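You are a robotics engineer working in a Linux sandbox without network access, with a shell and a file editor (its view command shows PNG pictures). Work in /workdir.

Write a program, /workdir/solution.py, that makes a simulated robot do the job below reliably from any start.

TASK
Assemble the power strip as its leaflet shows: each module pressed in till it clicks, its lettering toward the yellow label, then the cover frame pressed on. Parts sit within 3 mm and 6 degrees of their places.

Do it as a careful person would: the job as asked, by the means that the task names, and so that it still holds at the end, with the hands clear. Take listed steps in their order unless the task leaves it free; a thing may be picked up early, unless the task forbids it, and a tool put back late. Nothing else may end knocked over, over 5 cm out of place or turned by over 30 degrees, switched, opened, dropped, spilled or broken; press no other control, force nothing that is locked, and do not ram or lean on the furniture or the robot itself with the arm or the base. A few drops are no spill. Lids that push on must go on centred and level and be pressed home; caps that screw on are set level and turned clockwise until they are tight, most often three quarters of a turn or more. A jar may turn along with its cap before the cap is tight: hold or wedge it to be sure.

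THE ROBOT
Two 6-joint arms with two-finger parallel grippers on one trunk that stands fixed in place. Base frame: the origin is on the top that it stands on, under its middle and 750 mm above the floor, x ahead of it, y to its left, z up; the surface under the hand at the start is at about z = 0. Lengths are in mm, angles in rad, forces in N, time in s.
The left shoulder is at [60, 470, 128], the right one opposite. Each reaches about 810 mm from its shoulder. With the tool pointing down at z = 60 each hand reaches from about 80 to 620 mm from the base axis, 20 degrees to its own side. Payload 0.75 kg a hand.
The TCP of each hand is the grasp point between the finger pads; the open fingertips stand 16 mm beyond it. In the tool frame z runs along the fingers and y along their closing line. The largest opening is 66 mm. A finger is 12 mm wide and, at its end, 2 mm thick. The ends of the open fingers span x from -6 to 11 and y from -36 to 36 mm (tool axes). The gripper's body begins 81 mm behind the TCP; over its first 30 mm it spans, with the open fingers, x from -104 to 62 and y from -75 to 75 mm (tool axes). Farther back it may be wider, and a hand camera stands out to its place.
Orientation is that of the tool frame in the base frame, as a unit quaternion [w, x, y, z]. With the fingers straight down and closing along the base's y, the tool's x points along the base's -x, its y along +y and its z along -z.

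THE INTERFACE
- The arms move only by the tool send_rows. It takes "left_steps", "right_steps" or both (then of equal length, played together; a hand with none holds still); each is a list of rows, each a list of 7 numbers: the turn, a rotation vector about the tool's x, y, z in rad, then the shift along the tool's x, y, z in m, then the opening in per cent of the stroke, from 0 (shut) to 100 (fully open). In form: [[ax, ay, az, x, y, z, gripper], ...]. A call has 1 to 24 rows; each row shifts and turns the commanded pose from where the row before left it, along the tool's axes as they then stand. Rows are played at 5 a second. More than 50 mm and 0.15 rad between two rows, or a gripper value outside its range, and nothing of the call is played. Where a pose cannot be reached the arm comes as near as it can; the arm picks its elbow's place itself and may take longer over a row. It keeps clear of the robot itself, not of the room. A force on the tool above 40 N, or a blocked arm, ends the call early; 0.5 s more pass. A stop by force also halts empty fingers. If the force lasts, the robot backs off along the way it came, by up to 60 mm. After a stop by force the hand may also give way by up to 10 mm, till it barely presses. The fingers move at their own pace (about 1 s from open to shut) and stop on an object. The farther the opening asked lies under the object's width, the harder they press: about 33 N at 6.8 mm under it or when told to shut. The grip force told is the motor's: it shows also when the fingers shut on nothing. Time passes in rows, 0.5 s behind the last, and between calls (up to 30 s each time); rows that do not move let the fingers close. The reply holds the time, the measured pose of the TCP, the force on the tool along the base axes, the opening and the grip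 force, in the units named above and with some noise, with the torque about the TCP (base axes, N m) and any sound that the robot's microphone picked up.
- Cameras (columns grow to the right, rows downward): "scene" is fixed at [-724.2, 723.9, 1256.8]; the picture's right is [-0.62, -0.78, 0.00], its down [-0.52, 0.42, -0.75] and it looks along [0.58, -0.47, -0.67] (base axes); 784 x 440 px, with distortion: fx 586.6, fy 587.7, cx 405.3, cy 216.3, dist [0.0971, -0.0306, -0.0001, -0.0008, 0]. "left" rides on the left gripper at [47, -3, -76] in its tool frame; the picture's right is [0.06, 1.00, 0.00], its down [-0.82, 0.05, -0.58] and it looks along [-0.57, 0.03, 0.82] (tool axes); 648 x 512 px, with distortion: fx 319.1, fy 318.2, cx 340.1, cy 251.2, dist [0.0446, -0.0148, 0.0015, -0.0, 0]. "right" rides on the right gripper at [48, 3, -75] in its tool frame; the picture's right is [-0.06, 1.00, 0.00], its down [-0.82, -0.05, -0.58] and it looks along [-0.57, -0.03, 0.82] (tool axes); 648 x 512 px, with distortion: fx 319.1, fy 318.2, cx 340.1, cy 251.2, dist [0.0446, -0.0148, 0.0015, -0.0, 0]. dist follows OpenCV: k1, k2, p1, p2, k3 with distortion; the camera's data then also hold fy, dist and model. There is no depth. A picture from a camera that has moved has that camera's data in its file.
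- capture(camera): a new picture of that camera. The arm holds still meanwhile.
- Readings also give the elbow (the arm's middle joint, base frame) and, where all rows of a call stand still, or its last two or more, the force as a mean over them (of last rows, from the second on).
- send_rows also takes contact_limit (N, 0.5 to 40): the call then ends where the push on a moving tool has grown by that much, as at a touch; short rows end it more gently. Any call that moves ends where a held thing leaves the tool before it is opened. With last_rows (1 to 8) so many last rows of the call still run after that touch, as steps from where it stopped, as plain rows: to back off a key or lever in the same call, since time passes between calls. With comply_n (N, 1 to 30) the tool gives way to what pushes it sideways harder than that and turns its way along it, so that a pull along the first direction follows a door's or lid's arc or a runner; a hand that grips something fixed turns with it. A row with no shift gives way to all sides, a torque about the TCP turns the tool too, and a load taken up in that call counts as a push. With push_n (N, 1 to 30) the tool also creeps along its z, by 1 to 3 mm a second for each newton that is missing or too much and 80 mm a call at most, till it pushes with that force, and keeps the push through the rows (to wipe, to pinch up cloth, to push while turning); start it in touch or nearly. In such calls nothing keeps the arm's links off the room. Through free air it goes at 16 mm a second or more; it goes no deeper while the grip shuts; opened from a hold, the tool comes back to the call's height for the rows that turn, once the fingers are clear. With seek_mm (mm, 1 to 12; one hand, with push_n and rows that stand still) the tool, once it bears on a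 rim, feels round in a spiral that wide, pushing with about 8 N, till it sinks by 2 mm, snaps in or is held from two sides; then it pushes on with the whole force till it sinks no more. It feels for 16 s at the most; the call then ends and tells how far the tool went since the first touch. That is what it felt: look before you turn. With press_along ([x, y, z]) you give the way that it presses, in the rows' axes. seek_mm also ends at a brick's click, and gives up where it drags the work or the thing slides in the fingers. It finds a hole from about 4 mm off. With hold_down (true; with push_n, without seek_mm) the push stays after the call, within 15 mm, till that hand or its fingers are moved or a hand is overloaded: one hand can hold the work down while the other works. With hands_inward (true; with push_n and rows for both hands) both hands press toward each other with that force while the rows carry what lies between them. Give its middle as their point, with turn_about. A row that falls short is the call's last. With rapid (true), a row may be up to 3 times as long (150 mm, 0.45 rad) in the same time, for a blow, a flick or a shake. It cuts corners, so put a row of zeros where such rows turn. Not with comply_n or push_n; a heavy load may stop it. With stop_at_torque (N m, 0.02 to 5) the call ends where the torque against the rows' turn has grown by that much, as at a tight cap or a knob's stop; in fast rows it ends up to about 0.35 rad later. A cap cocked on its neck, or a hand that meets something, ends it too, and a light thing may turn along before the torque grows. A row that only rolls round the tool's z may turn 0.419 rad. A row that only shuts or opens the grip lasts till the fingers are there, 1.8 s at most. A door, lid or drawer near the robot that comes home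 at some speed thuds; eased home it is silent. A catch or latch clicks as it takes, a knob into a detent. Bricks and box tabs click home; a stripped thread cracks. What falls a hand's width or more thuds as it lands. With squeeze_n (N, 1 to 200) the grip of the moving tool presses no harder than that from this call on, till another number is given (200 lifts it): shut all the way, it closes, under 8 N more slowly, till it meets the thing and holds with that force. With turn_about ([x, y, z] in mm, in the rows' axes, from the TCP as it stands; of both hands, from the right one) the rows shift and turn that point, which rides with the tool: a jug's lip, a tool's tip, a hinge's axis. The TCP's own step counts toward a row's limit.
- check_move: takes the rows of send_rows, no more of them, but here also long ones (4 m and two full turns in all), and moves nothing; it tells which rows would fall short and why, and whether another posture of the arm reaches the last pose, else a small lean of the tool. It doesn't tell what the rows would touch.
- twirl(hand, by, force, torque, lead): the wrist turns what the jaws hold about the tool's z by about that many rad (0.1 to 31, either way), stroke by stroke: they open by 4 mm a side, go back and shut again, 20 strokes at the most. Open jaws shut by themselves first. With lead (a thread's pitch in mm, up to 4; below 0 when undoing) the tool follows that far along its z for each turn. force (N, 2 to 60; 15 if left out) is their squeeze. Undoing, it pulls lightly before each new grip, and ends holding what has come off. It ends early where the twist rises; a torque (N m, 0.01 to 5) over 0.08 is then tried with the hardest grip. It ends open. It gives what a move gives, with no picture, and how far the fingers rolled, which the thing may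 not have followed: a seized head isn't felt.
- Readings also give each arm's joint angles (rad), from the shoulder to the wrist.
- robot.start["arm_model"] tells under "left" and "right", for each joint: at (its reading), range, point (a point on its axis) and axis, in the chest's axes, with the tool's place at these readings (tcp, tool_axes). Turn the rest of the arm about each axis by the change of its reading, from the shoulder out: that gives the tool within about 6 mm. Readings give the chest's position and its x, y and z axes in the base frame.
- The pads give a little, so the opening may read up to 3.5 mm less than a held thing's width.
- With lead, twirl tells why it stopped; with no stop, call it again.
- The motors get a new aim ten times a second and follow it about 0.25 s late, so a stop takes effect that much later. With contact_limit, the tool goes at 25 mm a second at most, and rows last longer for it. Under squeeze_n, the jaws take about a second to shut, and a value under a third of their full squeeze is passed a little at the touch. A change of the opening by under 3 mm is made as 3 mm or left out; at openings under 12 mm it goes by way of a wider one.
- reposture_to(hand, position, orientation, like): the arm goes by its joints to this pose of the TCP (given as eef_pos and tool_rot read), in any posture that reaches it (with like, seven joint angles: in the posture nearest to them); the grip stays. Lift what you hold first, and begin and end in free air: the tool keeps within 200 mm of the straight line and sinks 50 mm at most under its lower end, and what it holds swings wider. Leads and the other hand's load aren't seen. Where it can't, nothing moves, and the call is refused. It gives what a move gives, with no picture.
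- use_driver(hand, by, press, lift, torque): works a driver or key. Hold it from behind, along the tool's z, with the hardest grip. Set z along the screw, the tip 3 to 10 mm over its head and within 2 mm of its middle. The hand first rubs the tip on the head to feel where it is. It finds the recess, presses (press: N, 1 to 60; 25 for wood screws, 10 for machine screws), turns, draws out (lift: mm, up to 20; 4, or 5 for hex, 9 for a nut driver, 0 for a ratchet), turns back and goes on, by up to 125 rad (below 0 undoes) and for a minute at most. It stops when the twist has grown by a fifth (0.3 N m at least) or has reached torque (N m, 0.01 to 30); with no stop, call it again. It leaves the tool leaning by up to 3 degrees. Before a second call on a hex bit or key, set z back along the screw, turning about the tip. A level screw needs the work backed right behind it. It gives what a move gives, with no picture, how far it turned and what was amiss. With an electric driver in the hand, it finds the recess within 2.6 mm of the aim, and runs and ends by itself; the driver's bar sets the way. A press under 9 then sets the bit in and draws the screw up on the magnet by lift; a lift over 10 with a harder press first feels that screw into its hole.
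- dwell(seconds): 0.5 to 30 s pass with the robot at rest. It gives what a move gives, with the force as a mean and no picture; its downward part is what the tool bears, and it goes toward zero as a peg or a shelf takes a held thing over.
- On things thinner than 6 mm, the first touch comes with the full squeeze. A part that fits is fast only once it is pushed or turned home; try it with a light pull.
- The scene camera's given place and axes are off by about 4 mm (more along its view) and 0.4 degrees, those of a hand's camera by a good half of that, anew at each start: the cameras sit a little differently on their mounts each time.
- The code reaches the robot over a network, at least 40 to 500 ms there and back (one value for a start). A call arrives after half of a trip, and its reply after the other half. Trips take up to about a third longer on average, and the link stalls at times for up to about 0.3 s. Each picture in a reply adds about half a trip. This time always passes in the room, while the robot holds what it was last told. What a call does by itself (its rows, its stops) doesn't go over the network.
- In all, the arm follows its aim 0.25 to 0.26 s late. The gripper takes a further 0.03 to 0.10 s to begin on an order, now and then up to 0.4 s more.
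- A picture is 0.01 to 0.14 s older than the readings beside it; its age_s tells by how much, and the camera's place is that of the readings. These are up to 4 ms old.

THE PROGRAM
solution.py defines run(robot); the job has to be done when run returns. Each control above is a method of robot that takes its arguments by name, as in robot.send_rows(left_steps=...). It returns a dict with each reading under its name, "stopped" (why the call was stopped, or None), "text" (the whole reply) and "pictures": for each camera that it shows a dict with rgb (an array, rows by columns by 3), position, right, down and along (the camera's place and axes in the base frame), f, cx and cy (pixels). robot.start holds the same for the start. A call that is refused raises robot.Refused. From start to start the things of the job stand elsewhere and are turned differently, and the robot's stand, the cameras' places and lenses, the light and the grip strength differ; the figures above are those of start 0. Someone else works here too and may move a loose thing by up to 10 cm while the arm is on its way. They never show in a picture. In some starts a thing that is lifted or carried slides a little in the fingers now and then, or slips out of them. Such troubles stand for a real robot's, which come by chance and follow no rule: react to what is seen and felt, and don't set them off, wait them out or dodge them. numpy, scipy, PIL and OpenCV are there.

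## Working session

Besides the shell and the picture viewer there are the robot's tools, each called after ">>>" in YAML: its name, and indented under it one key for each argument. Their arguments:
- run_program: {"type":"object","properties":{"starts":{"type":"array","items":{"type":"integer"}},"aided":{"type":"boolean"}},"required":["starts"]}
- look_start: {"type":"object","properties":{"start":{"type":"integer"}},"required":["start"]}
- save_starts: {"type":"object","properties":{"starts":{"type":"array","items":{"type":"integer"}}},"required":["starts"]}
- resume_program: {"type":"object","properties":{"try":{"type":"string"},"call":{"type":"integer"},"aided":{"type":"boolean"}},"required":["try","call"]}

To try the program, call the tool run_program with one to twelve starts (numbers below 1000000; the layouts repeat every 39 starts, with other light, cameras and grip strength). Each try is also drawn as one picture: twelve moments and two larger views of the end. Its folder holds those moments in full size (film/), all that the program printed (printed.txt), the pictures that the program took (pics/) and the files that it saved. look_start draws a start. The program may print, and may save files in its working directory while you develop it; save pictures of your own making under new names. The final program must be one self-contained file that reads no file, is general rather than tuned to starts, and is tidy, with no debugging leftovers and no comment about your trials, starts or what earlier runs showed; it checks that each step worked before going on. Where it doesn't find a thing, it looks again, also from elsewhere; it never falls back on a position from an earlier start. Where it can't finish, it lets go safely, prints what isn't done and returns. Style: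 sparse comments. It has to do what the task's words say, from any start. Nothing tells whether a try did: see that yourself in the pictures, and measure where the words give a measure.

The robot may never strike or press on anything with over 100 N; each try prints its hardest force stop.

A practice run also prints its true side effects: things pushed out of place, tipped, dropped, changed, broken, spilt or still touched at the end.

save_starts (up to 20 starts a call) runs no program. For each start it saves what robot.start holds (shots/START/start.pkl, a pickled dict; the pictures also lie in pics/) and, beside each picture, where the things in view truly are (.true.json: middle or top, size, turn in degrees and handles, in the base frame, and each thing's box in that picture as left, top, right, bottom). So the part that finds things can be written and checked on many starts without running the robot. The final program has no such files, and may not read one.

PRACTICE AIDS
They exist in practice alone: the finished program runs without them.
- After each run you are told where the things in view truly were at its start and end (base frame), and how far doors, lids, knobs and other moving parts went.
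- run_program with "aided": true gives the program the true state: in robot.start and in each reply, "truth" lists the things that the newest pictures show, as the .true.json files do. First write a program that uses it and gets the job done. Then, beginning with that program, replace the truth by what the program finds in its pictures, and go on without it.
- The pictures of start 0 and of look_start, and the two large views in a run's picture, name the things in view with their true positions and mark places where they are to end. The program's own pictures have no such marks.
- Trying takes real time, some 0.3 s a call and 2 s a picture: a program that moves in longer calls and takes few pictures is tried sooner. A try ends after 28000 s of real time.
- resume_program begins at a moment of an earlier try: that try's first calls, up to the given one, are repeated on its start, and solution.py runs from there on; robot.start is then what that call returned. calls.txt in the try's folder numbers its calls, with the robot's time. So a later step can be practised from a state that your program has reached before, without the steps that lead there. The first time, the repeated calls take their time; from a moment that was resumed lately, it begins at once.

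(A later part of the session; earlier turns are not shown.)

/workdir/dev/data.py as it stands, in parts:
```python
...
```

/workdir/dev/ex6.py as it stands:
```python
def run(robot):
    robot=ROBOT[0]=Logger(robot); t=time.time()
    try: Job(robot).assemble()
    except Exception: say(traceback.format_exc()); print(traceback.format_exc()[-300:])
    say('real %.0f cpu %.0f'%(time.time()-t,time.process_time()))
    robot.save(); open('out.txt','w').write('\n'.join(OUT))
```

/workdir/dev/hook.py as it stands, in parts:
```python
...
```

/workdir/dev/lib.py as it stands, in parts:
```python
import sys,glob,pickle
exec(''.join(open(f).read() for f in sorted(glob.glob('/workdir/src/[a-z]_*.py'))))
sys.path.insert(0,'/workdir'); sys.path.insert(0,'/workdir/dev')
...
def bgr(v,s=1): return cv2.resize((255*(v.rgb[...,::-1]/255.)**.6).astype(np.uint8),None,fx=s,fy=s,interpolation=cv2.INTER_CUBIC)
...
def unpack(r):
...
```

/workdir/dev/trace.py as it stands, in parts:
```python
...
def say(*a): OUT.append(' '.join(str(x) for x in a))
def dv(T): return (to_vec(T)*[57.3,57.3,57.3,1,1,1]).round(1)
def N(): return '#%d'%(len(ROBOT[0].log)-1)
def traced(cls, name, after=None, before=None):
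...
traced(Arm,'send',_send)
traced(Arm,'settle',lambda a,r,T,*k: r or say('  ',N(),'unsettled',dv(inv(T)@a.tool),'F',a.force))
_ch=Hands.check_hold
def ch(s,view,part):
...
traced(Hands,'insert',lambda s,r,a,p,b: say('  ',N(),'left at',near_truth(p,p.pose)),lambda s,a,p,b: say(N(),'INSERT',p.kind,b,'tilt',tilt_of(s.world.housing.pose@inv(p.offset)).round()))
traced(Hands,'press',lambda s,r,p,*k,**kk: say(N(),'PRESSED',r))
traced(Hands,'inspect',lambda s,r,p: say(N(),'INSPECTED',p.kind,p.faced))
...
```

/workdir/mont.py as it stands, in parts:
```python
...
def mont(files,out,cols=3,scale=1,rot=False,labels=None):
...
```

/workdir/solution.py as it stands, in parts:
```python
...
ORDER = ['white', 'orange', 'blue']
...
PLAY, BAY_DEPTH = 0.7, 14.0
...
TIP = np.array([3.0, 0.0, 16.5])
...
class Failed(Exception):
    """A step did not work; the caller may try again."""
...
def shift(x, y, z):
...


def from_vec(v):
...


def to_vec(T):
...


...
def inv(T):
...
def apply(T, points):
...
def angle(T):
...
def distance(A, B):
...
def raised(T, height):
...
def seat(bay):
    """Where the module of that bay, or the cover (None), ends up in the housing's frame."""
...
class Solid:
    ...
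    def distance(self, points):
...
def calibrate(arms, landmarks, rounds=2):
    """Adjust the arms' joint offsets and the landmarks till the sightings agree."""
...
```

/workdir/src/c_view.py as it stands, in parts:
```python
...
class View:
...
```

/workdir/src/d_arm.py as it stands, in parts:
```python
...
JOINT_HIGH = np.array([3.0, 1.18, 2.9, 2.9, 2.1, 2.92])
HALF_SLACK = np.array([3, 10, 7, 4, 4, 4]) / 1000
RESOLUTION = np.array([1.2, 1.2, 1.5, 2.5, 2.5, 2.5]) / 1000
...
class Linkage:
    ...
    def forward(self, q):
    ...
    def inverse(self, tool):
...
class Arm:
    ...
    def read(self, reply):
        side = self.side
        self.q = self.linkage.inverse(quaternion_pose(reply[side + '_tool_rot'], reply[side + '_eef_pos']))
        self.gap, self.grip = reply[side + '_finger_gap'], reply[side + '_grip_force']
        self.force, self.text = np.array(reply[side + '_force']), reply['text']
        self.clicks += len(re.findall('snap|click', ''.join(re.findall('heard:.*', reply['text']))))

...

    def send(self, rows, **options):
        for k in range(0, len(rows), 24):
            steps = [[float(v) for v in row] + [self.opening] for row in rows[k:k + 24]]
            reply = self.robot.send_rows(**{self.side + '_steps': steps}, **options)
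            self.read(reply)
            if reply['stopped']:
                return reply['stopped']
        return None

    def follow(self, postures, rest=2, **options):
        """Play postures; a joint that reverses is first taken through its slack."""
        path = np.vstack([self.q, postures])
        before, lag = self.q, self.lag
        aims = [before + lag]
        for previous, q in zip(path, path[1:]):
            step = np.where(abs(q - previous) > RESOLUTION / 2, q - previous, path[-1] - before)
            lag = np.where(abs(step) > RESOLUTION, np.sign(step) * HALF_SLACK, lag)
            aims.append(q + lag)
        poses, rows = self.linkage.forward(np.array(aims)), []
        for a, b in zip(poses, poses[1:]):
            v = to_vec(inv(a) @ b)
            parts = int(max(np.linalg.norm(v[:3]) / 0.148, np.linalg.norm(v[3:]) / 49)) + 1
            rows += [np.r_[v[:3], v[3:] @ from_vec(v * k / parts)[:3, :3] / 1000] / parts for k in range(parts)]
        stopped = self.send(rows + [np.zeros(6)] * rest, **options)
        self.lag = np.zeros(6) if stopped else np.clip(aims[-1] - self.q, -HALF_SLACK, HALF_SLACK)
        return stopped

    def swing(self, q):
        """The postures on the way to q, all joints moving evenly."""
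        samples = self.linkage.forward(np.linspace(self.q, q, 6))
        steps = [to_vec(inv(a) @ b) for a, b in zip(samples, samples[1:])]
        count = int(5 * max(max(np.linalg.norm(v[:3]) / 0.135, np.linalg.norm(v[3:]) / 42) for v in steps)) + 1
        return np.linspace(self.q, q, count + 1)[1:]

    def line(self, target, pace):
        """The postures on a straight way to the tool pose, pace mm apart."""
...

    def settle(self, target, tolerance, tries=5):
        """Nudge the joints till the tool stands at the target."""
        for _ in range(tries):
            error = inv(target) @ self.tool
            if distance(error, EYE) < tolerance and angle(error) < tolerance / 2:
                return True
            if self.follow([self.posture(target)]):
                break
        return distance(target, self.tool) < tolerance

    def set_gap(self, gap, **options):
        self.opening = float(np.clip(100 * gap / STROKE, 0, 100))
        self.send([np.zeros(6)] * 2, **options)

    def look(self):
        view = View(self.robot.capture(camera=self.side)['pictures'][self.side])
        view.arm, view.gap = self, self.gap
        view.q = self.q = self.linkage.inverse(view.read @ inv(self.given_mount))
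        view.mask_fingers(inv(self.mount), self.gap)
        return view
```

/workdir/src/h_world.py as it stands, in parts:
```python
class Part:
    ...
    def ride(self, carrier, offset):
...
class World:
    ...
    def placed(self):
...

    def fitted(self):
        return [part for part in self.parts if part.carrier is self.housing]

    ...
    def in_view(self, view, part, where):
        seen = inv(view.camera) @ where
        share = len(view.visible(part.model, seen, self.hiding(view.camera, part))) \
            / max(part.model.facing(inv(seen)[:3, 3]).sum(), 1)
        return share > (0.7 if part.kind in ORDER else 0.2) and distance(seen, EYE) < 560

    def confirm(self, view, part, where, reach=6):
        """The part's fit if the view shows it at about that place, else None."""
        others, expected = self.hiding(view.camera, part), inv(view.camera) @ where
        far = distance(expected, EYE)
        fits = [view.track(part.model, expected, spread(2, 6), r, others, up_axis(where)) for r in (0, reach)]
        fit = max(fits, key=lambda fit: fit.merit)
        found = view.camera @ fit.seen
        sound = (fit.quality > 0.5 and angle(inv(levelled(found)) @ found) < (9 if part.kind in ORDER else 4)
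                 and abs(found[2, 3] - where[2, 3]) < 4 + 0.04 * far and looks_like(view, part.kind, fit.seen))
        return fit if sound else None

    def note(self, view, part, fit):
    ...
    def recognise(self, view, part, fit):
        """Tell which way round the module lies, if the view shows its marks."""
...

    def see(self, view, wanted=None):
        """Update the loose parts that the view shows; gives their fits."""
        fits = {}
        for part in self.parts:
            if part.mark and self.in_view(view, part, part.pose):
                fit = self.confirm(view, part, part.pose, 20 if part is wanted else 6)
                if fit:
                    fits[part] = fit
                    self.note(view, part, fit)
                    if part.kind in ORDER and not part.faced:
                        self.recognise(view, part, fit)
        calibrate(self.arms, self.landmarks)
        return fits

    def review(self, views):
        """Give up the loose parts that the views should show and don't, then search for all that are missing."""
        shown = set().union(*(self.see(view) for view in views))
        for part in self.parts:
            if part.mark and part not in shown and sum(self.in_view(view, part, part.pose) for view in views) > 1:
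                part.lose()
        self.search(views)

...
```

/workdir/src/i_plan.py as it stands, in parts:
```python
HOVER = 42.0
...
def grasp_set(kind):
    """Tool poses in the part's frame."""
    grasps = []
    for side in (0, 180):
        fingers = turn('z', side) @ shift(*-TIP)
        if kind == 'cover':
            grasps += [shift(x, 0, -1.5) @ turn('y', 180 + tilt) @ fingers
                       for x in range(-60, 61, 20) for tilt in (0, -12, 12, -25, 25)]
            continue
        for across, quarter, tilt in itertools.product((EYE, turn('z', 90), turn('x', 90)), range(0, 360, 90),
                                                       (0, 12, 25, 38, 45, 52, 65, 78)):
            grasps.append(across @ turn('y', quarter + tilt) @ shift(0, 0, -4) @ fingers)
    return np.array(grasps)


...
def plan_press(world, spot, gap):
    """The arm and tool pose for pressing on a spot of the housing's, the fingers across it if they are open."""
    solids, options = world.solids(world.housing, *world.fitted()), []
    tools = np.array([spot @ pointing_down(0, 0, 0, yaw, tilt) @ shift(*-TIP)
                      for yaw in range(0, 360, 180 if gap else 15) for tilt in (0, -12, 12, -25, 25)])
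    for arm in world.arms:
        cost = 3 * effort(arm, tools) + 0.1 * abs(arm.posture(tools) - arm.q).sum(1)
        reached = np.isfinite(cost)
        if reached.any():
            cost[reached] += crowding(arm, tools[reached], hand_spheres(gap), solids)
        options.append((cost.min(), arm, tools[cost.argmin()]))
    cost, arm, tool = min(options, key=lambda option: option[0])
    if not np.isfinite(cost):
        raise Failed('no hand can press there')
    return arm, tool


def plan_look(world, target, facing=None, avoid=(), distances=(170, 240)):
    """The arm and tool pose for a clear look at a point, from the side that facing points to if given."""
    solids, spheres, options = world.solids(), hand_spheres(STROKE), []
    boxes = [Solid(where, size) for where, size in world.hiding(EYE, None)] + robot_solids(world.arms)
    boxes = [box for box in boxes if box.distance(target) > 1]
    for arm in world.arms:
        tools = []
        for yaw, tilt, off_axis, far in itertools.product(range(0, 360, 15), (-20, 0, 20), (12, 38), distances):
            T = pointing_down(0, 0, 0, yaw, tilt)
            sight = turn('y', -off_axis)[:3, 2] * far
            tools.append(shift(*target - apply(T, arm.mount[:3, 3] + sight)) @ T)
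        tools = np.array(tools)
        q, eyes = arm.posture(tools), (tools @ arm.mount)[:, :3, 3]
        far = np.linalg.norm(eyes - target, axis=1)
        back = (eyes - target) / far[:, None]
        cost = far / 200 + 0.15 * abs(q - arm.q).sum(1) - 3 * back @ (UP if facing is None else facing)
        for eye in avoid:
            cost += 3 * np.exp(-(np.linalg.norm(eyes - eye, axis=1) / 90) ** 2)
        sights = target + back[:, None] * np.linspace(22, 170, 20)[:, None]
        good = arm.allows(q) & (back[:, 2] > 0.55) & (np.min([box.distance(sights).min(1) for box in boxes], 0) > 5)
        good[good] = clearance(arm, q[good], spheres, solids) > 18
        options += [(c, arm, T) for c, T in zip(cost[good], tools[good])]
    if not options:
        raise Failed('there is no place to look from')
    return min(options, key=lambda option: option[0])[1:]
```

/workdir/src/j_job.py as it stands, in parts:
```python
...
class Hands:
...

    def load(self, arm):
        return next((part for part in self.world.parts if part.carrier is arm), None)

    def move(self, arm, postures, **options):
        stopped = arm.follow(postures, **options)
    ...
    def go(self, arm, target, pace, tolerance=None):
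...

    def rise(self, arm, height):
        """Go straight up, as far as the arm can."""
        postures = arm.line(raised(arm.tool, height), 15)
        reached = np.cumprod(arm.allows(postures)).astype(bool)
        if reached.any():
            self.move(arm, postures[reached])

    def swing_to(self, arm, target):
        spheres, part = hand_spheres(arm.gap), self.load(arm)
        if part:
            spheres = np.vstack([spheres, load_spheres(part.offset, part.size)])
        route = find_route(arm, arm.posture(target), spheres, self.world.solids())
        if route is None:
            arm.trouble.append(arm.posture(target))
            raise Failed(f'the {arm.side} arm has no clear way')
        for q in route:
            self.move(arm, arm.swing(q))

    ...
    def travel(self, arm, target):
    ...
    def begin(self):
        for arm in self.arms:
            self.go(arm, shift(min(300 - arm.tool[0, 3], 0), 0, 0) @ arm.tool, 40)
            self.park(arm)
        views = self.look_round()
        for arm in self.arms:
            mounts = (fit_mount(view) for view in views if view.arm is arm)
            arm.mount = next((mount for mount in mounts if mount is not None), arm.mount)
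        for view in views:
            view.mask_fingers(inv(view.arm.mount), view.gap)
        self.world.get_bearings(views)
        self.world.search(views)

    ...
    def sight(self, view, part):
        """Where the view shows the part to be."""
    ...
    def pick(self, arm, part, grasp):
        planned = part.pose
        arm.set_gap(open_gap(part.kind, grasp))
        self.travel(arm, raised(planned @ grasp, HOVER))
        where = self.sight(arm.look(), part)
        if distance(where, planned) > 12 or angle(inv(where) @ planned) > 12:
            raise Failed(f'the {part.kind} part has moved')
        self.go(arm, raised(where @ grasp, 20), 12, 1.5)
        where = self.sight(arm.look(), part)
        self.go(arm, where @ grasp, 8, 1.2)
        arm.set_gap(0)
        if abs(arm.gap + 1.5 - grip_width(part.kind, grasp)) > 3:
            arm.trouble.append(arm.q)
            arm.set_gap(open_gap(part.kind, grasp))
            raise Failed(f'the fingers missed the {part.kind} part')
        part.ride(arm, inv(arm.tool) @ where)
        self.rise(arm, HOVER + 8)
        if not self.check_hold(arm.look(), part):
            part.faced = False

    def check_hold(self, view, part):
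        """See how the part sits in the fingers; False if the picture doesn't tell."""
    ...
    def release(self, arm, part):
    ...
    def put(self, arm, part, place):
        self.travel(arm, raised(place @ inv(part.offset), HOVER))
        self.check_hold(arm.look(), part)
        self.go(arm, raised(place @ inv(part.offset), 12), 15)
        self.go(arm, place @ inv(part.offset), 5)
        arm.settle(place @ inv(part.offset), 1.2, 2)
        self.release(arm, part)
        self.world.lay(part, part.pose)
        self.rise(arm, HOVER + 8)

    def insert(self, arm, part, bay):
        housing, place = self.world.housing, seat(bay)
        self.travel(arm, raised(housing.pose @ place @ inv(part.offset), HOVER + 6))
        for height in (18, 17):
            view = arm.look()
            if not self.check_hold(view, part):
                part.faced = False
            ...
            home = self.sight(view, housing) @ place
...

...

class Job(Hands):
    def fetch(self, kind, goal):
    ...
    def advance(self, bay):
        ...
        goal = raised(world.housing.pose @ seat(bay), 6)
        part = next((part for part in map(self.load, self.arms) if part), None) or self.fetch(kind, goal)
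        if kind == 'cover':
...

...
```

View /workdir/v/a.png

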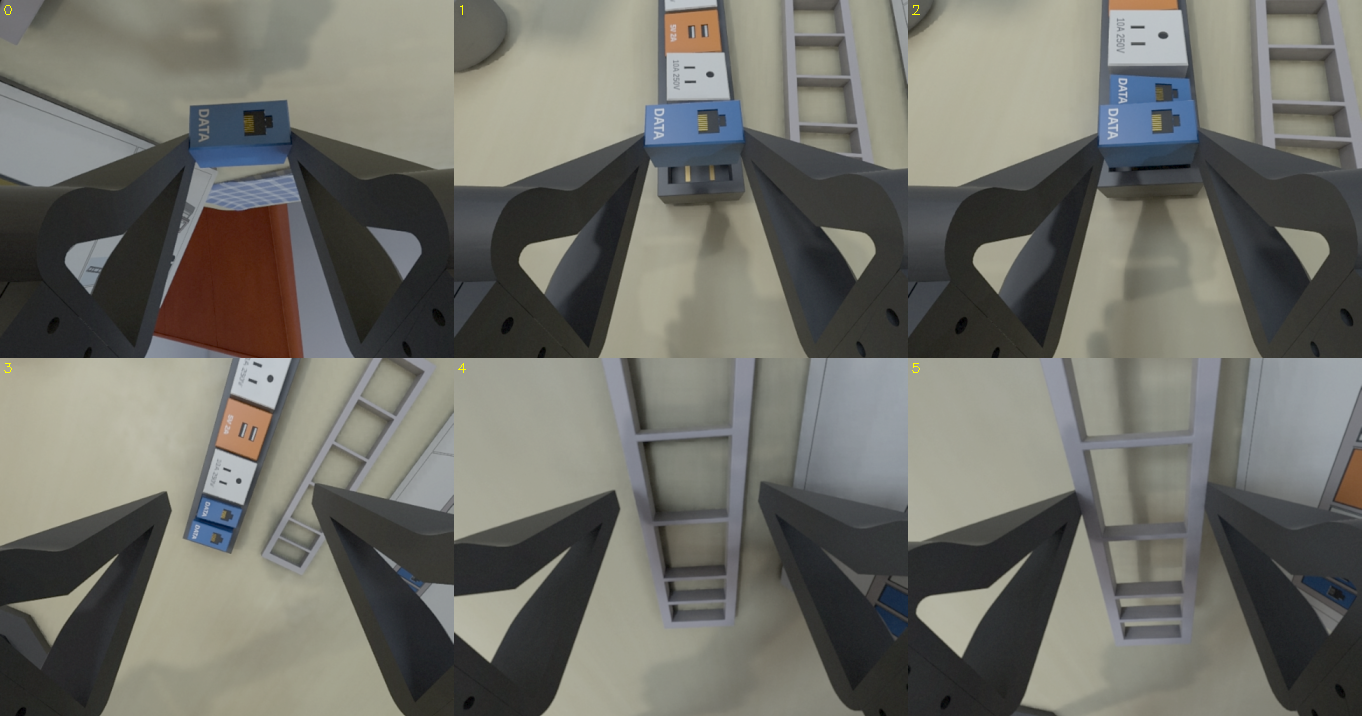

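```bash
cd /workdir && cat > dev/sub.py <<'E'
def sub(f,a,b,c=1):
    f='/workdir/src/'+f; s=open(f).read(); assert a in s,(f,a); open(f,'w').write(s.replace(a,b,c))
def between(f,a,b,new):
    f='/workdir/src/'+f; s=open(f).read(); i=s.index(a); j=s.index(b,i+1) if b else len(s); open(f,'w').write(s[:i]+new+s[j:])
E
python3 - <<'E'
exec(open('/workdir/dev/sub.py').read())
f='d_arm.py'
sub(f,'HALF_SLACK = np.array([3, 10, 7, 4, 4, 4]) / 1000','HALF_SLACK = np.array([1.5, 11, 7, 2.5, 2.5, 2.5]) / 1000\nSTIFFNESS = np.array([300, 340, 360, 80, 150, 30])  # N m per rad')
sub(f,"self.force, self.text = np.array(reply[side + '_force']), reply['text']","self.force, self.text = np.array(reply.get(side + '_mean force', reply[side + '_force'])), reply['text']")
between(f,'    def follow(','    def swing(','''    def play(self, aims, **options):
        poses, rows = self.linkage.forward(np.array(aims)), []
        for a, b in zip(poses, poses[1:]):
            v = to_vec(inv(a) @ b)
            parts = int(max(np.linalg.norm(v[:3]) / 0.148, np.linalg.norm(v[3:]) / 49)) + 1
            rows += [np.r_[v[:3], v[3:] @ from_vec(v * k / parts)[:3, :3] / 1000] / parts for k in range(parts)]
        stopped = self.send(rows + [np.zeros(6)] * 2, **options)
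        self.lag = np.zeros(6) if stopped else aims[-1] - self.q
        return stopped

    def follow(self, postures, touch=False):
        """Play postures; a joint that reverses is first taken through its slack."""
        path = np.vstack([self.q, postures])
        lag, aims = np.clip(self.lag, -HALF_SLACK, HALF_SLACK), [self.q + self.lag]
        for previous, q in zip(path, path[1:]):
            step = np.where(abs(q - previous) > RESOLUTION / 2, q - previous, path[-1] - path[0])
            lag = np.where(abs(step) > RESOLUTION, np.sign(step) * HALF_SLACK, lag)
            aims.append(q + lag)
        stopped = self.play(aims)
        if not (stopped or touch):
            self.lag = np.where(abs(self.q - path[0]) > 2 * RESOLUTION, lag + np.clip(self.lag - lag, -0.003, 0.003) / 2,
                                np.clip(self.lag, -HALF_SLACK, HALF_SLACK))
        return stopped

    def bear(self, force):
        """Steer the force on the fingertips toward a purely upward one of that size."""
        twists = self.linkage.twists(self.q)
        levers = (twists[3:].T + np.cross(twists[:3].T, apply(self.linkage.forward(self.q), TIP))) / 1000
        aim = self.q + self.lag
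        return self.play([aim, aim + levers @ (self.force - [0, 0, force]) / STIFFNESS])

''')
between(f,'    def settle(','    def set_gap(','')
sub(f,'''        self.send([np.zeros(6)] * 2, **options)
''','''        self.play([self.q + self.lag])
''')
sub(f,'def set_gap(self, gap, **options):','def set_gap(self, gap):')
sub(f,'def play(self, aims, **options):','def play(self, aims):')
sub(f,'[np.zeros(6)] * 2, **options)','[np.zeros(6)] * 2)')
sub(f,'def send(self, rows, **options):','def send(self, rows):')
sub(f,'steps}, **options)','steps})')
sub(f,'''        view.q = self.q = self.linkage.inverse(view.read @ inv(self.given_mount))
''','''        view.q = self.linkage.inverse(view.read @ inv(self.given_mount))
        self.q, self.lag = view.q, self.lag + self.q - view.q
''')
sub('i_plan.py',"shift(x, 0, -1.5)","shift(x, 0, -3.0)")
sub('i_plan.py',"< 0.35)","< 0.5)")
sub('i_plan.py','''    for arm in world.arms:
        tools = []
''','''    for arm in [arm for arm in world.arms if not world.load(arm)]:
        tools = []
''')
sub('i_plan.py',"boxes = [box for box in boxes if box.distance(target) > 1]","boxes = [box for box in boxes if box.distance(target) > 1 and box.centre[2] + box.half[2] > 0]")
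sub('i_plan.py'," and box.centre[2] + box.half[2] > 0]","]")
f='h_world.py'
sub(f,'''    def fitted(self):''','''    def load(self, arm):
        return next((part for part in self.parts if part.carrier is arm), None)

    def fitted(self):''')
between(f,'    def see(','    def review(','''    def see(self, view, wanted=None):
        """Update the loose parts that the view shows; gives their fits."""
        fits = {}
        for part in self.placed():
            if part in self.seated or part.carrier in self.arms or not self.in_view(view, part, part.pose):
                continue
            fit = self.confirm(view, part, part.pose, 20 if part is wanted else 6)
            if not fit:
                continue
            fits[part] = fit
            if part.mark:
                self.note(view, part, fit)
                if part.kind in ORDER and not part.faced:
                    self.recognise(view, part, fit)
            else:
                part.offset = inv(fits[self.housing].seen if self.housing in fits else inv(view.camera) @ self.housing.pose) @ fit.seen
        calibrate(self.arms, self.landmarks)
        return fits

''')
sub(f,'''        sound = (fit.quality > 0.5 and angle(''','''        if part.carrier:
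            return fit if fit.quality > 0.5 else None
        sound = (fit.quality > 0.5 and angle(''')
sub(f,"return share > (0.7 if part.kind in ORDER else 0.2)","return share > (0.7 if part.kind in ORDER and not part.carrier else 0.2)")
f='j_job.py'
between(f,'    def load(','    def rise(','''    def move(self, arm, postures, touch=False):
        stopped = arm.follow(postures, touch)
        if stopped:
            raise Failed(f'the {arm.side} arm {stopped}')

    def descend(self, arm, target, heights, touch=False):
        """Come down on the target by stages, each making up for the last one's error."""
        for height in heights:
            self.move(arm, arm.line(raised(target, height), 4 if touch else 10), touch)

''')
s=open('/workdir/src/'+f).read().replace('self.load(','self.world.load(').replace('map(self.load,','map(world.load,'); open('/workdir/src/'+f,'w').write(s)
sub(f,"self.go(arm, shift(min(300 - arm.tool[0, 3], 0), 0, 0) @ arm.tool, 40)","self.move(arm, arm.line(shift(min(300 - arm.tool[0, 3], 0), 0, 0) @ arm.tool, 40))")
sub(f,'''        self.go(arm, raised(where @ grasp, 20), 12, 1.5)
        where = self.sight(arm.look(), part)
        self.go(arm, where @ grasp, 8, 1.2)
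''','''        self.descend(arm, where @ grasp, [24])
        where = self.sight(arm.look(), part)
        self.descend(arm, where @ grasp, [16, 6, 0])
''')
sub(f,'''        self.go(arm, raised(place @ inv(part.offset), 12), 15)
        self.go(arm, place @ inv(part.offset), 5)
        arm.settle(place @ inv(part.offset), 1.2, 2)
''','''        self.descend(arm, place @ inv(part.offset), [16, 6])
        self.descend(arm, place @ inv(part.offset), [0], touch=True)
''')
between(f,'    def insert(','class Job','''    def aim(self, arm, part, bay):
        """The tool pose that has the held part on its seat, from one picture of both."""
        view = arm.look()
        if not self.check_hold(view, part):
            part.faced = False
            raise Failed(f'the {part.kind} part has slipped')
        return self.sight(view, self.world.housing) @ seat(bay) @ inv(part.offset)

    def insert(self, arm, part, bay):
        housing = self.world.housing
        rim, catch = (12, 3) if bay is None else (BAY_DEPTH, 8.5)
        self.travel(arm, raised(housing.pose @ seat(bay) @ inv(part.offset), HOVER + 6))
        self.descend(arm, self.aim(arm, part, bay), [rim + 18, rim + 11])
        for _ in range(4):
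            target = self.aim(arm, part, bay)
            self.descend(arm, target, [rim + 6, rim + 3])
            self.descend(arm, target, [catch], touch=True)
            self.aim(arm, part, bay)
            if (inv(seat(bay)) @ inv(housing.pose) @ part.pose)[2, 3] < rim - 2.5:
                break
            self.rise(arm, 16)
            self.descend(arm, target, [rim + 11])
        else:
            arm.trouble.append(arm.q)
            raise Failed(f'the {part.kind} part does not go in')
        self.release(arm, part)
        part.ride(housing, inv(housing.pose) @ part.pose)
        self.rise(arm, 30)
        self.sight(arm.look(), part)

    def press(self, part, spot, gap):
        """Press down on a spot till something clicks; gives whether it did, and how far above the spot that ended."""
        arm, tool = plan_press(self.world, self.world.housing.pose @ spot, gap)
        arm.set_gap(gap)
        self.travel(arm, raised(tool, 35))
        self.descend(arm, tool, [20, 13])
        for height in range(8, -8, -3):
            self.descend(arm, tool, [height], touch=True)
            if arm.force[2] > 9:
                break
        clicks = arm.clicks
        for force in (14, 18, 22, 26, 29, 32, 34, 35, 36):
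            if arm.bear(force) or arm.clicks > clicks:
                break
        height = (arm.tool - tool)[2, 3]
        self.rise(arm, 50)
        return arm.clicks > clicks, height


''')
s=open('/workdir/dev/trace.py').read()
s=s.replace("traced(Arm,'settle',lambda a,r,T,*k: r or say('  ',N(),'unsettled',dv(inv(T)@a.tool),'F',a.force))\n","traced(Arm,'bear',lambda a,r,f: say('   bear',f,'F',a.force.round(),'z %.1f'%a.tool[2,3]))\n").replace("r,n,'F'","r and r[:90],n,'F'").replace("say(N(),'PRESSED',r)","say(N(),'PRESSED',r[0],round(float(r[1]),1))")
open('/workdir/dev/trace.py','w').write(s)
E
cat >> dev/ex6.py <<'E'
E
./build.sh dev/hook.py dev/trace.py dev/ex6.py && python3 -c "exec(open('solution.py').read())"; sed -i 's/print(traceback.format_exc()\[-300:\])/print(traceback.format_exc().split("\\n")[-2])/' dev/ex6.py; ./build.sh dev/hook.py dev/trace.py dev/ex6.py
```

```text
1653 solution.py
1653 solution.py
```

>>> run_program:
  starts: [4,2,0]
  aided: true

```text
start 4: the program ran to its end; ended at 575 s after 368 calls; force stops 1, the hardest at 40 N; side effects: none; picture: runs/015_start4/film.png
truly, at the start (base frame, mm): strip housing middle [253.0, -29.0, 15.0], turned -81.0 degrees; white socket module middle [119.0, -109.0, 13.0], turned -75.0 degrees; white socket module middle [159.0, -277.0, 13.0], turned -21.0 degrees; orange charger module middle [314.0, -206.0, 13.0], turned 19.0 degrees; white socket module middle [114.0, 0.0, 13.0], turned -60.0 degrees; blue data module middle [376.0, -331.0, 11.0], turned -148.0 degrees; blue data module middle [317.0, 180.0, 11.0], turned 60.0 degrees; cover frame middle [363.0, -14.0, 6.0], turned -88.0 degrees; power strip leaflet middle [529.0, 100.0, 133.0], turned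 -90.0 degrees
truly, at the end (base frame, mm): strip housing middle [253.0, -29.0, 15.0], turned -81.0 degrees; white socket module middle [237.0, 63.0, 29.0], turned -81.0 degrees; white socket module middle [245.0, 18.0, 29.0], turned -80.0 degrees; orange charger module middle [252.0, -27.0, 29.0], turned -81.0 degrees; white socket module middle [260.0, -73.0, 29.0], turned -81.0 degrees; blue data module middle [265.0, -108.0, 29.0], turned -81.0 degrees; blue data module middle [269.0, -133.0, 29.0], turned -81.0 degrees; cover frame middle [253.0, -29.0, 36.0], turned -81.0 degrees; tea towel middle [446.0, 465.0, 3.0], its own corners [[320.0, 565.0, 1.0], [319.0, 559.0, 3.0], [327.0, 560.0, 4.0], [330.0, 563.0, 7.0]], 26% lying open

start 2: the program ran to its end; ended at 709 s after 380 calls; force stops 1, the hardest at 42 N; side effects: none; picture: runs/015_start2/film.png
truly, at the start (base frame, mm): strip housing middle [108.0, -3.0, 15.0], turned 82.0 degrees; white socket module middle [198.0, -34.0, 13.0], turned 97.0 degrees; white socket module middle [274.0, -119.0, 13.0], turned 146.0 degrees; orange charger module middle [445.0, -364.0, 13.0], turned 29.0 degrees; white socket module middle [198.0, 172.0, 13.0], turned 109.0 degrees; blue data module middle [132.0, -337.0, 11.0], turned -175.0 degrees; blue data module middle [240.0, 104.0, 11.0], turned -106.0 degrees; cover frame middle [377.0, -24.0, 6.0], turned -94.0 degrees; power strip leaflet middle [529.0, 100.0, 133.0], turned -90.0 degrees; tea towel middle [446.0, 465.0, 3.0], its own corners [[320.0, 565.0, 1.0], [319.0, 559.0, 3.0], [327.0, 560.0, 4.0], [330.0, 563.0, 7.0]], 26% lying open
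truly, at the end (base frame, mm): strip housing middle [108.0, -3.0, 15.0], turned 82.0 degrees; white socket module middle [94.0, -96.0, 29.0], turned 82.0 degrees; white socket module middle [101.0, -50.0, 29.0], turned 82.0 degrees; orange charger module middle [107.0, -5.0, 29.0], turned 82.0 degrees; white socket module middle [114.0, 41.0, 29.0], turned 82.0 degrees; blue data module middle [123.0, 100.0, 29.0], turned 82.0 degrees; blue data module middle [119.0, 76.0, 29.0], turned 82.0 degrees; cover frame middle [108.0, -3.0, 36.0], turned 82.0 degrees; tea towel middle [446.0, 465.0, 3.0], its own corners [[320.0, 565.0, 1.0], [319.0, 559.0, 3.0], [327.0, 560.0, 4.0], [330.0, 563.0, 7.0]], 26% lying open

start 0: the program ran to its end; ended at 712 s after 281 calls; force stops 0; side effects: none; picture: runs/015_start0/film.png
truly, at the start (base frame, mm): strip housing middle [139.0, -113.0, 15.0], turned -5.0 degrees; white socket module middle [237.0, 94.0, 13.0], turned 100.0 degrees; white socket module middle [245.0, -213.0, 13.0], turned -148.0 degrees; orange charger module middle [358.0, -285.0, 13.0], turned -88.0 degrees; white socket module middle [146.0, 132.0, 13.0], turned -102.0 degrees; blue data module middle [432.0, -206.0, 11.0], turned 90.0 degrees; blue data module middle [149.0, -3.0, 11.0], turned 10.0 degrees; cover frame middle [346.0, -51.0, 6.0], turned -99.0 degrees; power strip leaflet middle [529.0, 83.0, 133.0], turned -86.0 degrees
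truly, at the end (base frame, mm): strip housing middle [139.0, -113.0, 15.0], turned -5.0 degrees; white socket module middle [237.0, 94.0, 13.0], turned 100.0 degrees; white socket module middle [87.0, -124.0, 43.0], turned 26.0 degrees; orange charger module middle [358.0, -285.0, 13.0], turned -88.0 degrees; white socket module middle [146.0, 132.0, 13.0], turned -102.0 degrees; blue data module middle [432.0, -206.0, 11.0], turned 90.0 degrees; blue data module middle [149.0, -3.0, 11.0], turned 10.0 degrees; cover frame middle [346.0, -51.0, 6.0], turned -99.0 degrees; tea towel middle [446.0, 465.0, 3.0], its own corners [[320.0, 565.0, 1.0], [319.0, 559.0, 3.0], [327.0, 560.0, 4.0], [330.0, 563.0, 7.0]], 26% lying open
<run_path>.Failed: too many tries
```

```bash
cd /workdir; head -12 runs/015_start0/out.txt | cut -c1-170; for s in 4 2; do echo; grep "PRESSED\|TROUBLE\|PUT\|real" runs/015_start$s/out.txt | cut -c1-120 | tr '\n' ';'; echo; sed -n '/PICK cover/,$p' runs/015_start$s/out.txt | cut -c1-170; done
```

```text
   #28 search 10 missing []
#28 PICK white right [ 250. -211.   13.] tilt 0.0 faced True
   #32 see h0.76 w0.83
   #34 see h0.75 w0.69
   #40 hold True [-0.1 -0.7 -0.  -0.6  0.2 -0.3] gap 40.9 rel [  -0.3    0.4 -143.3  113.2  -89.1   49.3] ('wh', 245, -211, 62, -148, 1)
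#40 INSERT white 0 tilt 1.0
   #41 r {} stopped in row 24 (right hand): the held thing left the tool; the commanded pose is now th [] F [-0.2  2.3  2.2] z 93.1
#41 TROUBLE the right arm stopped in row 24 (right hand): the held thing left the tool; the commanded pose is now the measured one
#42 FIND white
   #45 see h0.67 c0.68 w0.68 b0.78
   #45 search 1 missing ['white']
   #48 see h0.67 c0.68 w0.68 b0.78

#63 PRESSED True 0.4;#107 PRESSED True -0.6;#144 PRESSED True 0.3;#180 PRESSED True -0.2;#196 PUT blue [130. -60.  13.] tilt 43.0;#238 PRESSED True -0.1;#249 PUT blue [ 310. -240.   13.] tilt 50.0;#291 PRESSED True -0.2;#329 PRESSED True -0.6;#348 PRESSED False 0.2;#367 PRESSED False -0.5;real 381 cpu 122;
#291 PICK cover right [360. -17.   6.] tilt 0.0 faced False
   #294 see c0.77
   #296 see c0.73
   #302 hold True [ 0.2 -0.1 -0.1 -0.6  0.5  0.5] gap 57.0 rel [ -0.   -0.5  -7.5   2.6 109.7  33.1] ('co', 362, -14, 47, -88, 0)
#302 INSERT cover None tilt 0.0
   #304 hold True [-0.1  0.  -0.1 -0.1 -0.1 -0.1] gap 57.0 rel [ 0.2 -0.4 -0.   0.6 -4.  70.1] ('co', 249, -30, 85, -81, 0)
   #304 see h0.81
   #307 hold True [-0.1  0.   0.   0.   0.1 -0.1] gap 57.0 rel [-0.2 -0.2  0.3  1.2  0.1 45.1] ('co', 253, -30, 60, -80, 0)
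   #307 see h0.74
   #311 hold True [-0.   0.  -0.  -0.   0.  -0.1] gap 57.0 rel [ 0.2 -0.1 -0.   0.5 -0.6 25.1] ('co', 252, -30, 40, -81, 0)
   #311 see h0.77
   #314 see h0.81 c0.87
   #314 left at ('co', 252, -29, 37, -81, 0)
   bear 14 F [ 0. -0. 13.] z 58.9
   bear 18 F [-0. -1. 17.] z 58.9
   bear 22 F [-2. -5. 18.] z 58.8
   bear 26 F [-0. -1. 22.] z 58.6
   #328 r {} None ['heard: snap'] F [ 1.53  3.39 26.98] z 57.9
   bear 29 F [ 2.  3. 27.] z 57.9
#329 PRESSED True -0.6
   bear 14 F [-2. -7. 10.] z 59.6
   bear 18 F [-2. -6. 16.] z 59.2
   bear 22 F [-1. -4. 18.] z 59.2
   bear 26 F [ 6. 18. 32.] z 59.0
   bear 29 F [-1. -4. 28.] z 59.1
   bear 32 F [ 1.  2. 32.] z 59.1
   bear 34 F [ 2.  4. 35.] z 59.0
   bear 35 F [ 1.  0. 34.] z 59.0
   bear 36 F [ 1.  2. 37.] z 58.9
#348 PRESSED False 0.2
   bear 14 F [ 3.  4. 18.] z 58.3
   bear 18 F [ 1.  1. 17.] z 58.3
   bear 22 F [-2. -3. 19.] z 58.2
   bear 26 F [-0.  0. 26.] z 58.1
   bear 29 F [-2. -4. 27.] z 58.1
   bear 32 F [ 3.  6. 34.] z 58.0
   bear 34 F [-2. -4. 31.] z 58.1
   bear 35 F [ 0.  1. 34.] z 58.0
   bear 36 F [ 0.  1. 36.] z 58.0
#367 PRESSED False -0.5
real 381 cpu 122

#62 PRESSED True -0.0;#118 PRESSED True -0.3;#155 PRESSED True -0.2;#166 TROUBLE the right arm stopped in row 6 (right hand): the held thing left the tool; the commanded pose is now the me;#206 PRESSED True -0.4;#248 PRESSED True -0.2;#260 PUT blue [370. 160.  13.] tilt 44.0;#303 PRESSED True -0.1;#342 PRESSED True -0.2;#361 PRESSED False -0.4;#379 PRESSED False 0.5;real 389 cpu 104;
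#303 PICK cover right [378. -23.   6.] tilt 0.0 faced False
   #307 see c0.72
   #309 see c0.71
   #315 hold True [-0.7  0.1  0.  -0.1  0.1 -0.1] gap 57.1 rel [  -1.     1.7 -176.2   15.8 -267.9   34.6] ('co', 376, -24, 50, -94, 1)
#315 INSERT cover None tilt 1.0
   #318 hold True [-0.  -0.1 -0.1  0.2  0.2 -0.2] gap 57.1 rel [-0.6 -0.3 -0.2 -0.1 -1.  68. ] ('co', 108, -3, 83, 82, 0)
   #318 see h0.74
   #321 hold True [ 0.3  0.  -0.  -0.1  0.   0.1] gap 57.1 rel [ 0.7  0.4  0.2 -0.1  0.1 46.2] ('co', 108, -3, 62, 82, 1)
   #321 see h0.71
   #325 hold True [ 0. -0.  0. -0. -0. -0.] gap 57.1 rel [ 0.2 -0.3 -0.1  0.3  0.1 24.9] ('co', 108, -3, 40, 82, 0)
   #325 see h0.74
   #328 see h0.69 c0.86
   #328 left at ('co', 108, -3, 37, 82, 0)
   bear 14 F [-0. -3. 12.] z 59.3
   bear 18 F [-0. -0. 16.] z 59.3
   bear 22 F [-0. -1. 19.] z 59.2
   #341 r {} None ['heard: snap'] F [ 0.48  3.88 26.55] z 58.3
   bear 26 F [ 0.  4. 27.] z 58.3
#342 PRESSED True -0.2
   bear 14 F [-1. -7. 11.] z 58.1
   bear 18 F [ 0.  3. 16.] z 58.1
   bear 22 F [ 0. -2. 20.] z 58.0
   bear 26 F [ 0. -0. 25.] z 58.0
   bear 29 F [ 1.  2. 31.] z 58.0
   bear 32 F [-0. -2. 31.] z 58.0
   bear 34 F [ 0. -2. 31.] z 58.0
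   bear 35 F [ 1. -2. 34.] z 58.0
   #360 r {} stopped in row 3 (right hand): the force on the tool passed its limit at 42 N (the reading [] F [ 0.92  4.91 40.34] z 58.1
   bear 36 F [ 1.  5. 40.] z 58.1
#361 PRESSED False -0.4
   bear 14 F [-1.  1. 12.] z 59.6
   bear 18 F [-1. -7. 13.] z 59.5
   bear 22 F [ 0.  4. 21.] z 59.4
   bear 26 F [ 0.  8. 29.] z 59.4
   bear 29 F [-1. -8. 26.] z 59.4
   bear 32 F [-1. -6. 29.] z 59.4
   bear 34 F [-1. -5. 31.] z 59.4
   bear 35 F [ 0. -1. 34.] z 59.3
   bear 36 F [ 1.  2. 38.] z 59.3
#379 PRESSED False 0.5
real 389 cpu 104
```

```bash
cd /workdir && cat >> dev/lib.py <<'E'
def pic(run,i,s=1):
    r=unpack(load(run)[i][2]); return bgr(View(list(r['pictures'].values())[0]),s)
def caps(run): return [i for i,(n,_,_) in enumerate(load(run)) if n=='capture']
E
python3 - <<'E'
exec(open('/workdir/dev/lib.py').read())
c=[i for i in caps('015_start0') if i>41][:3]; print(c)
mont([pic('015_start0',i) for i in c],'v/a.png',3,.7)
L=load('015_start0'); print(len(L[41][1]['right_steps']), L[40-1][2]['time_s'], L[41][2]['time_s'], L[41][2]['right_eef_pos'],L[41][2]['right_finger_gap'],L[41][2]['text'][-400:]); print([t for t in L[45][2]['truth'] if t['name'][:2]=='wh'][0])
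L=load('015_start2'); print(L[166][2]['text'][-300:])
E
sed -n '/#166 TROUBLE/,/#206/p' runs/015_start2/out.txt | cut -c1-150 | head
```

```text
[45, 48, 53]
24 112.0 119.2 [91.7, -117.9, 89.9] 0.0 p: 0.0
right_grip_force: 25.5
right_joint angles: [1.494, 0.089, 0.0, 1.936, -0.024, 1.126, 0.892]
right_elbow: [67.3, -384.1, 420.9]
right joints allow a turn about the tool's z of: [2.094, -3.84]
chest position: [0.1, 0.0, 128.0]
chest axes: [[1.0, 0.0, 0.0], [0.0, 1.0, 0.0], [0.0, 0.0, 1.0]]
stopped in row 24 (right hand): the held thing left the tool; the commanded pose is now the measured one
{'name': 'white socket module', 'centre': [237.0, 94.0, 13.0], 'size': [42.0, 42.0, 26.0], 'yaw': 100.0, 'tilt': 0, 'foot_top_z': [0.0, 26.0]}
ht_elbow: [181.8, -434.1, 405.9]
right joints allow a turn about the tool's z of: [3.142, -2.793]
chest position: [-0.1, 0.2, 128.2]
chest axes: [[1.0, 0.0, 0.0], [0.0, 1.0, 0.0], [0.0, 0.0, 1.0]]
stopped in row 6 (right hand): the held thing left the tool; the commanded pose is now the measured one
#166 TROUBLE the right arm stopped in row 6 (right hand): the held thing left the tool; the commanded pose is now the measured one
#168 FIND orange
   #171 see 
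   #171 search 1 missing []
#171 PICK orange right [ 455. -396.   13.] tilt 0.0 faced True
   #174 see o0.92
   #176 see o0.87
   #182 hold True [ 0.1 -1.2 -0.4 -0.2 -0.6 -0.2] gap 40.9 rel [  -0.2   -1.3  -32.6 -340.5 -401.2   47.6] ('or', 456, -395, 62, 49, 0)
#182 INSERT orange 2 tilt 1.0
   #184 hold True [ 0.6  0.3  0.1 -0.2  0.1  0.4] gap 40.9 rel [-0.7  1.1 -0.  -0.9 -6.6 54.3] ('or', 114, -4, 69, 82, 3)
```

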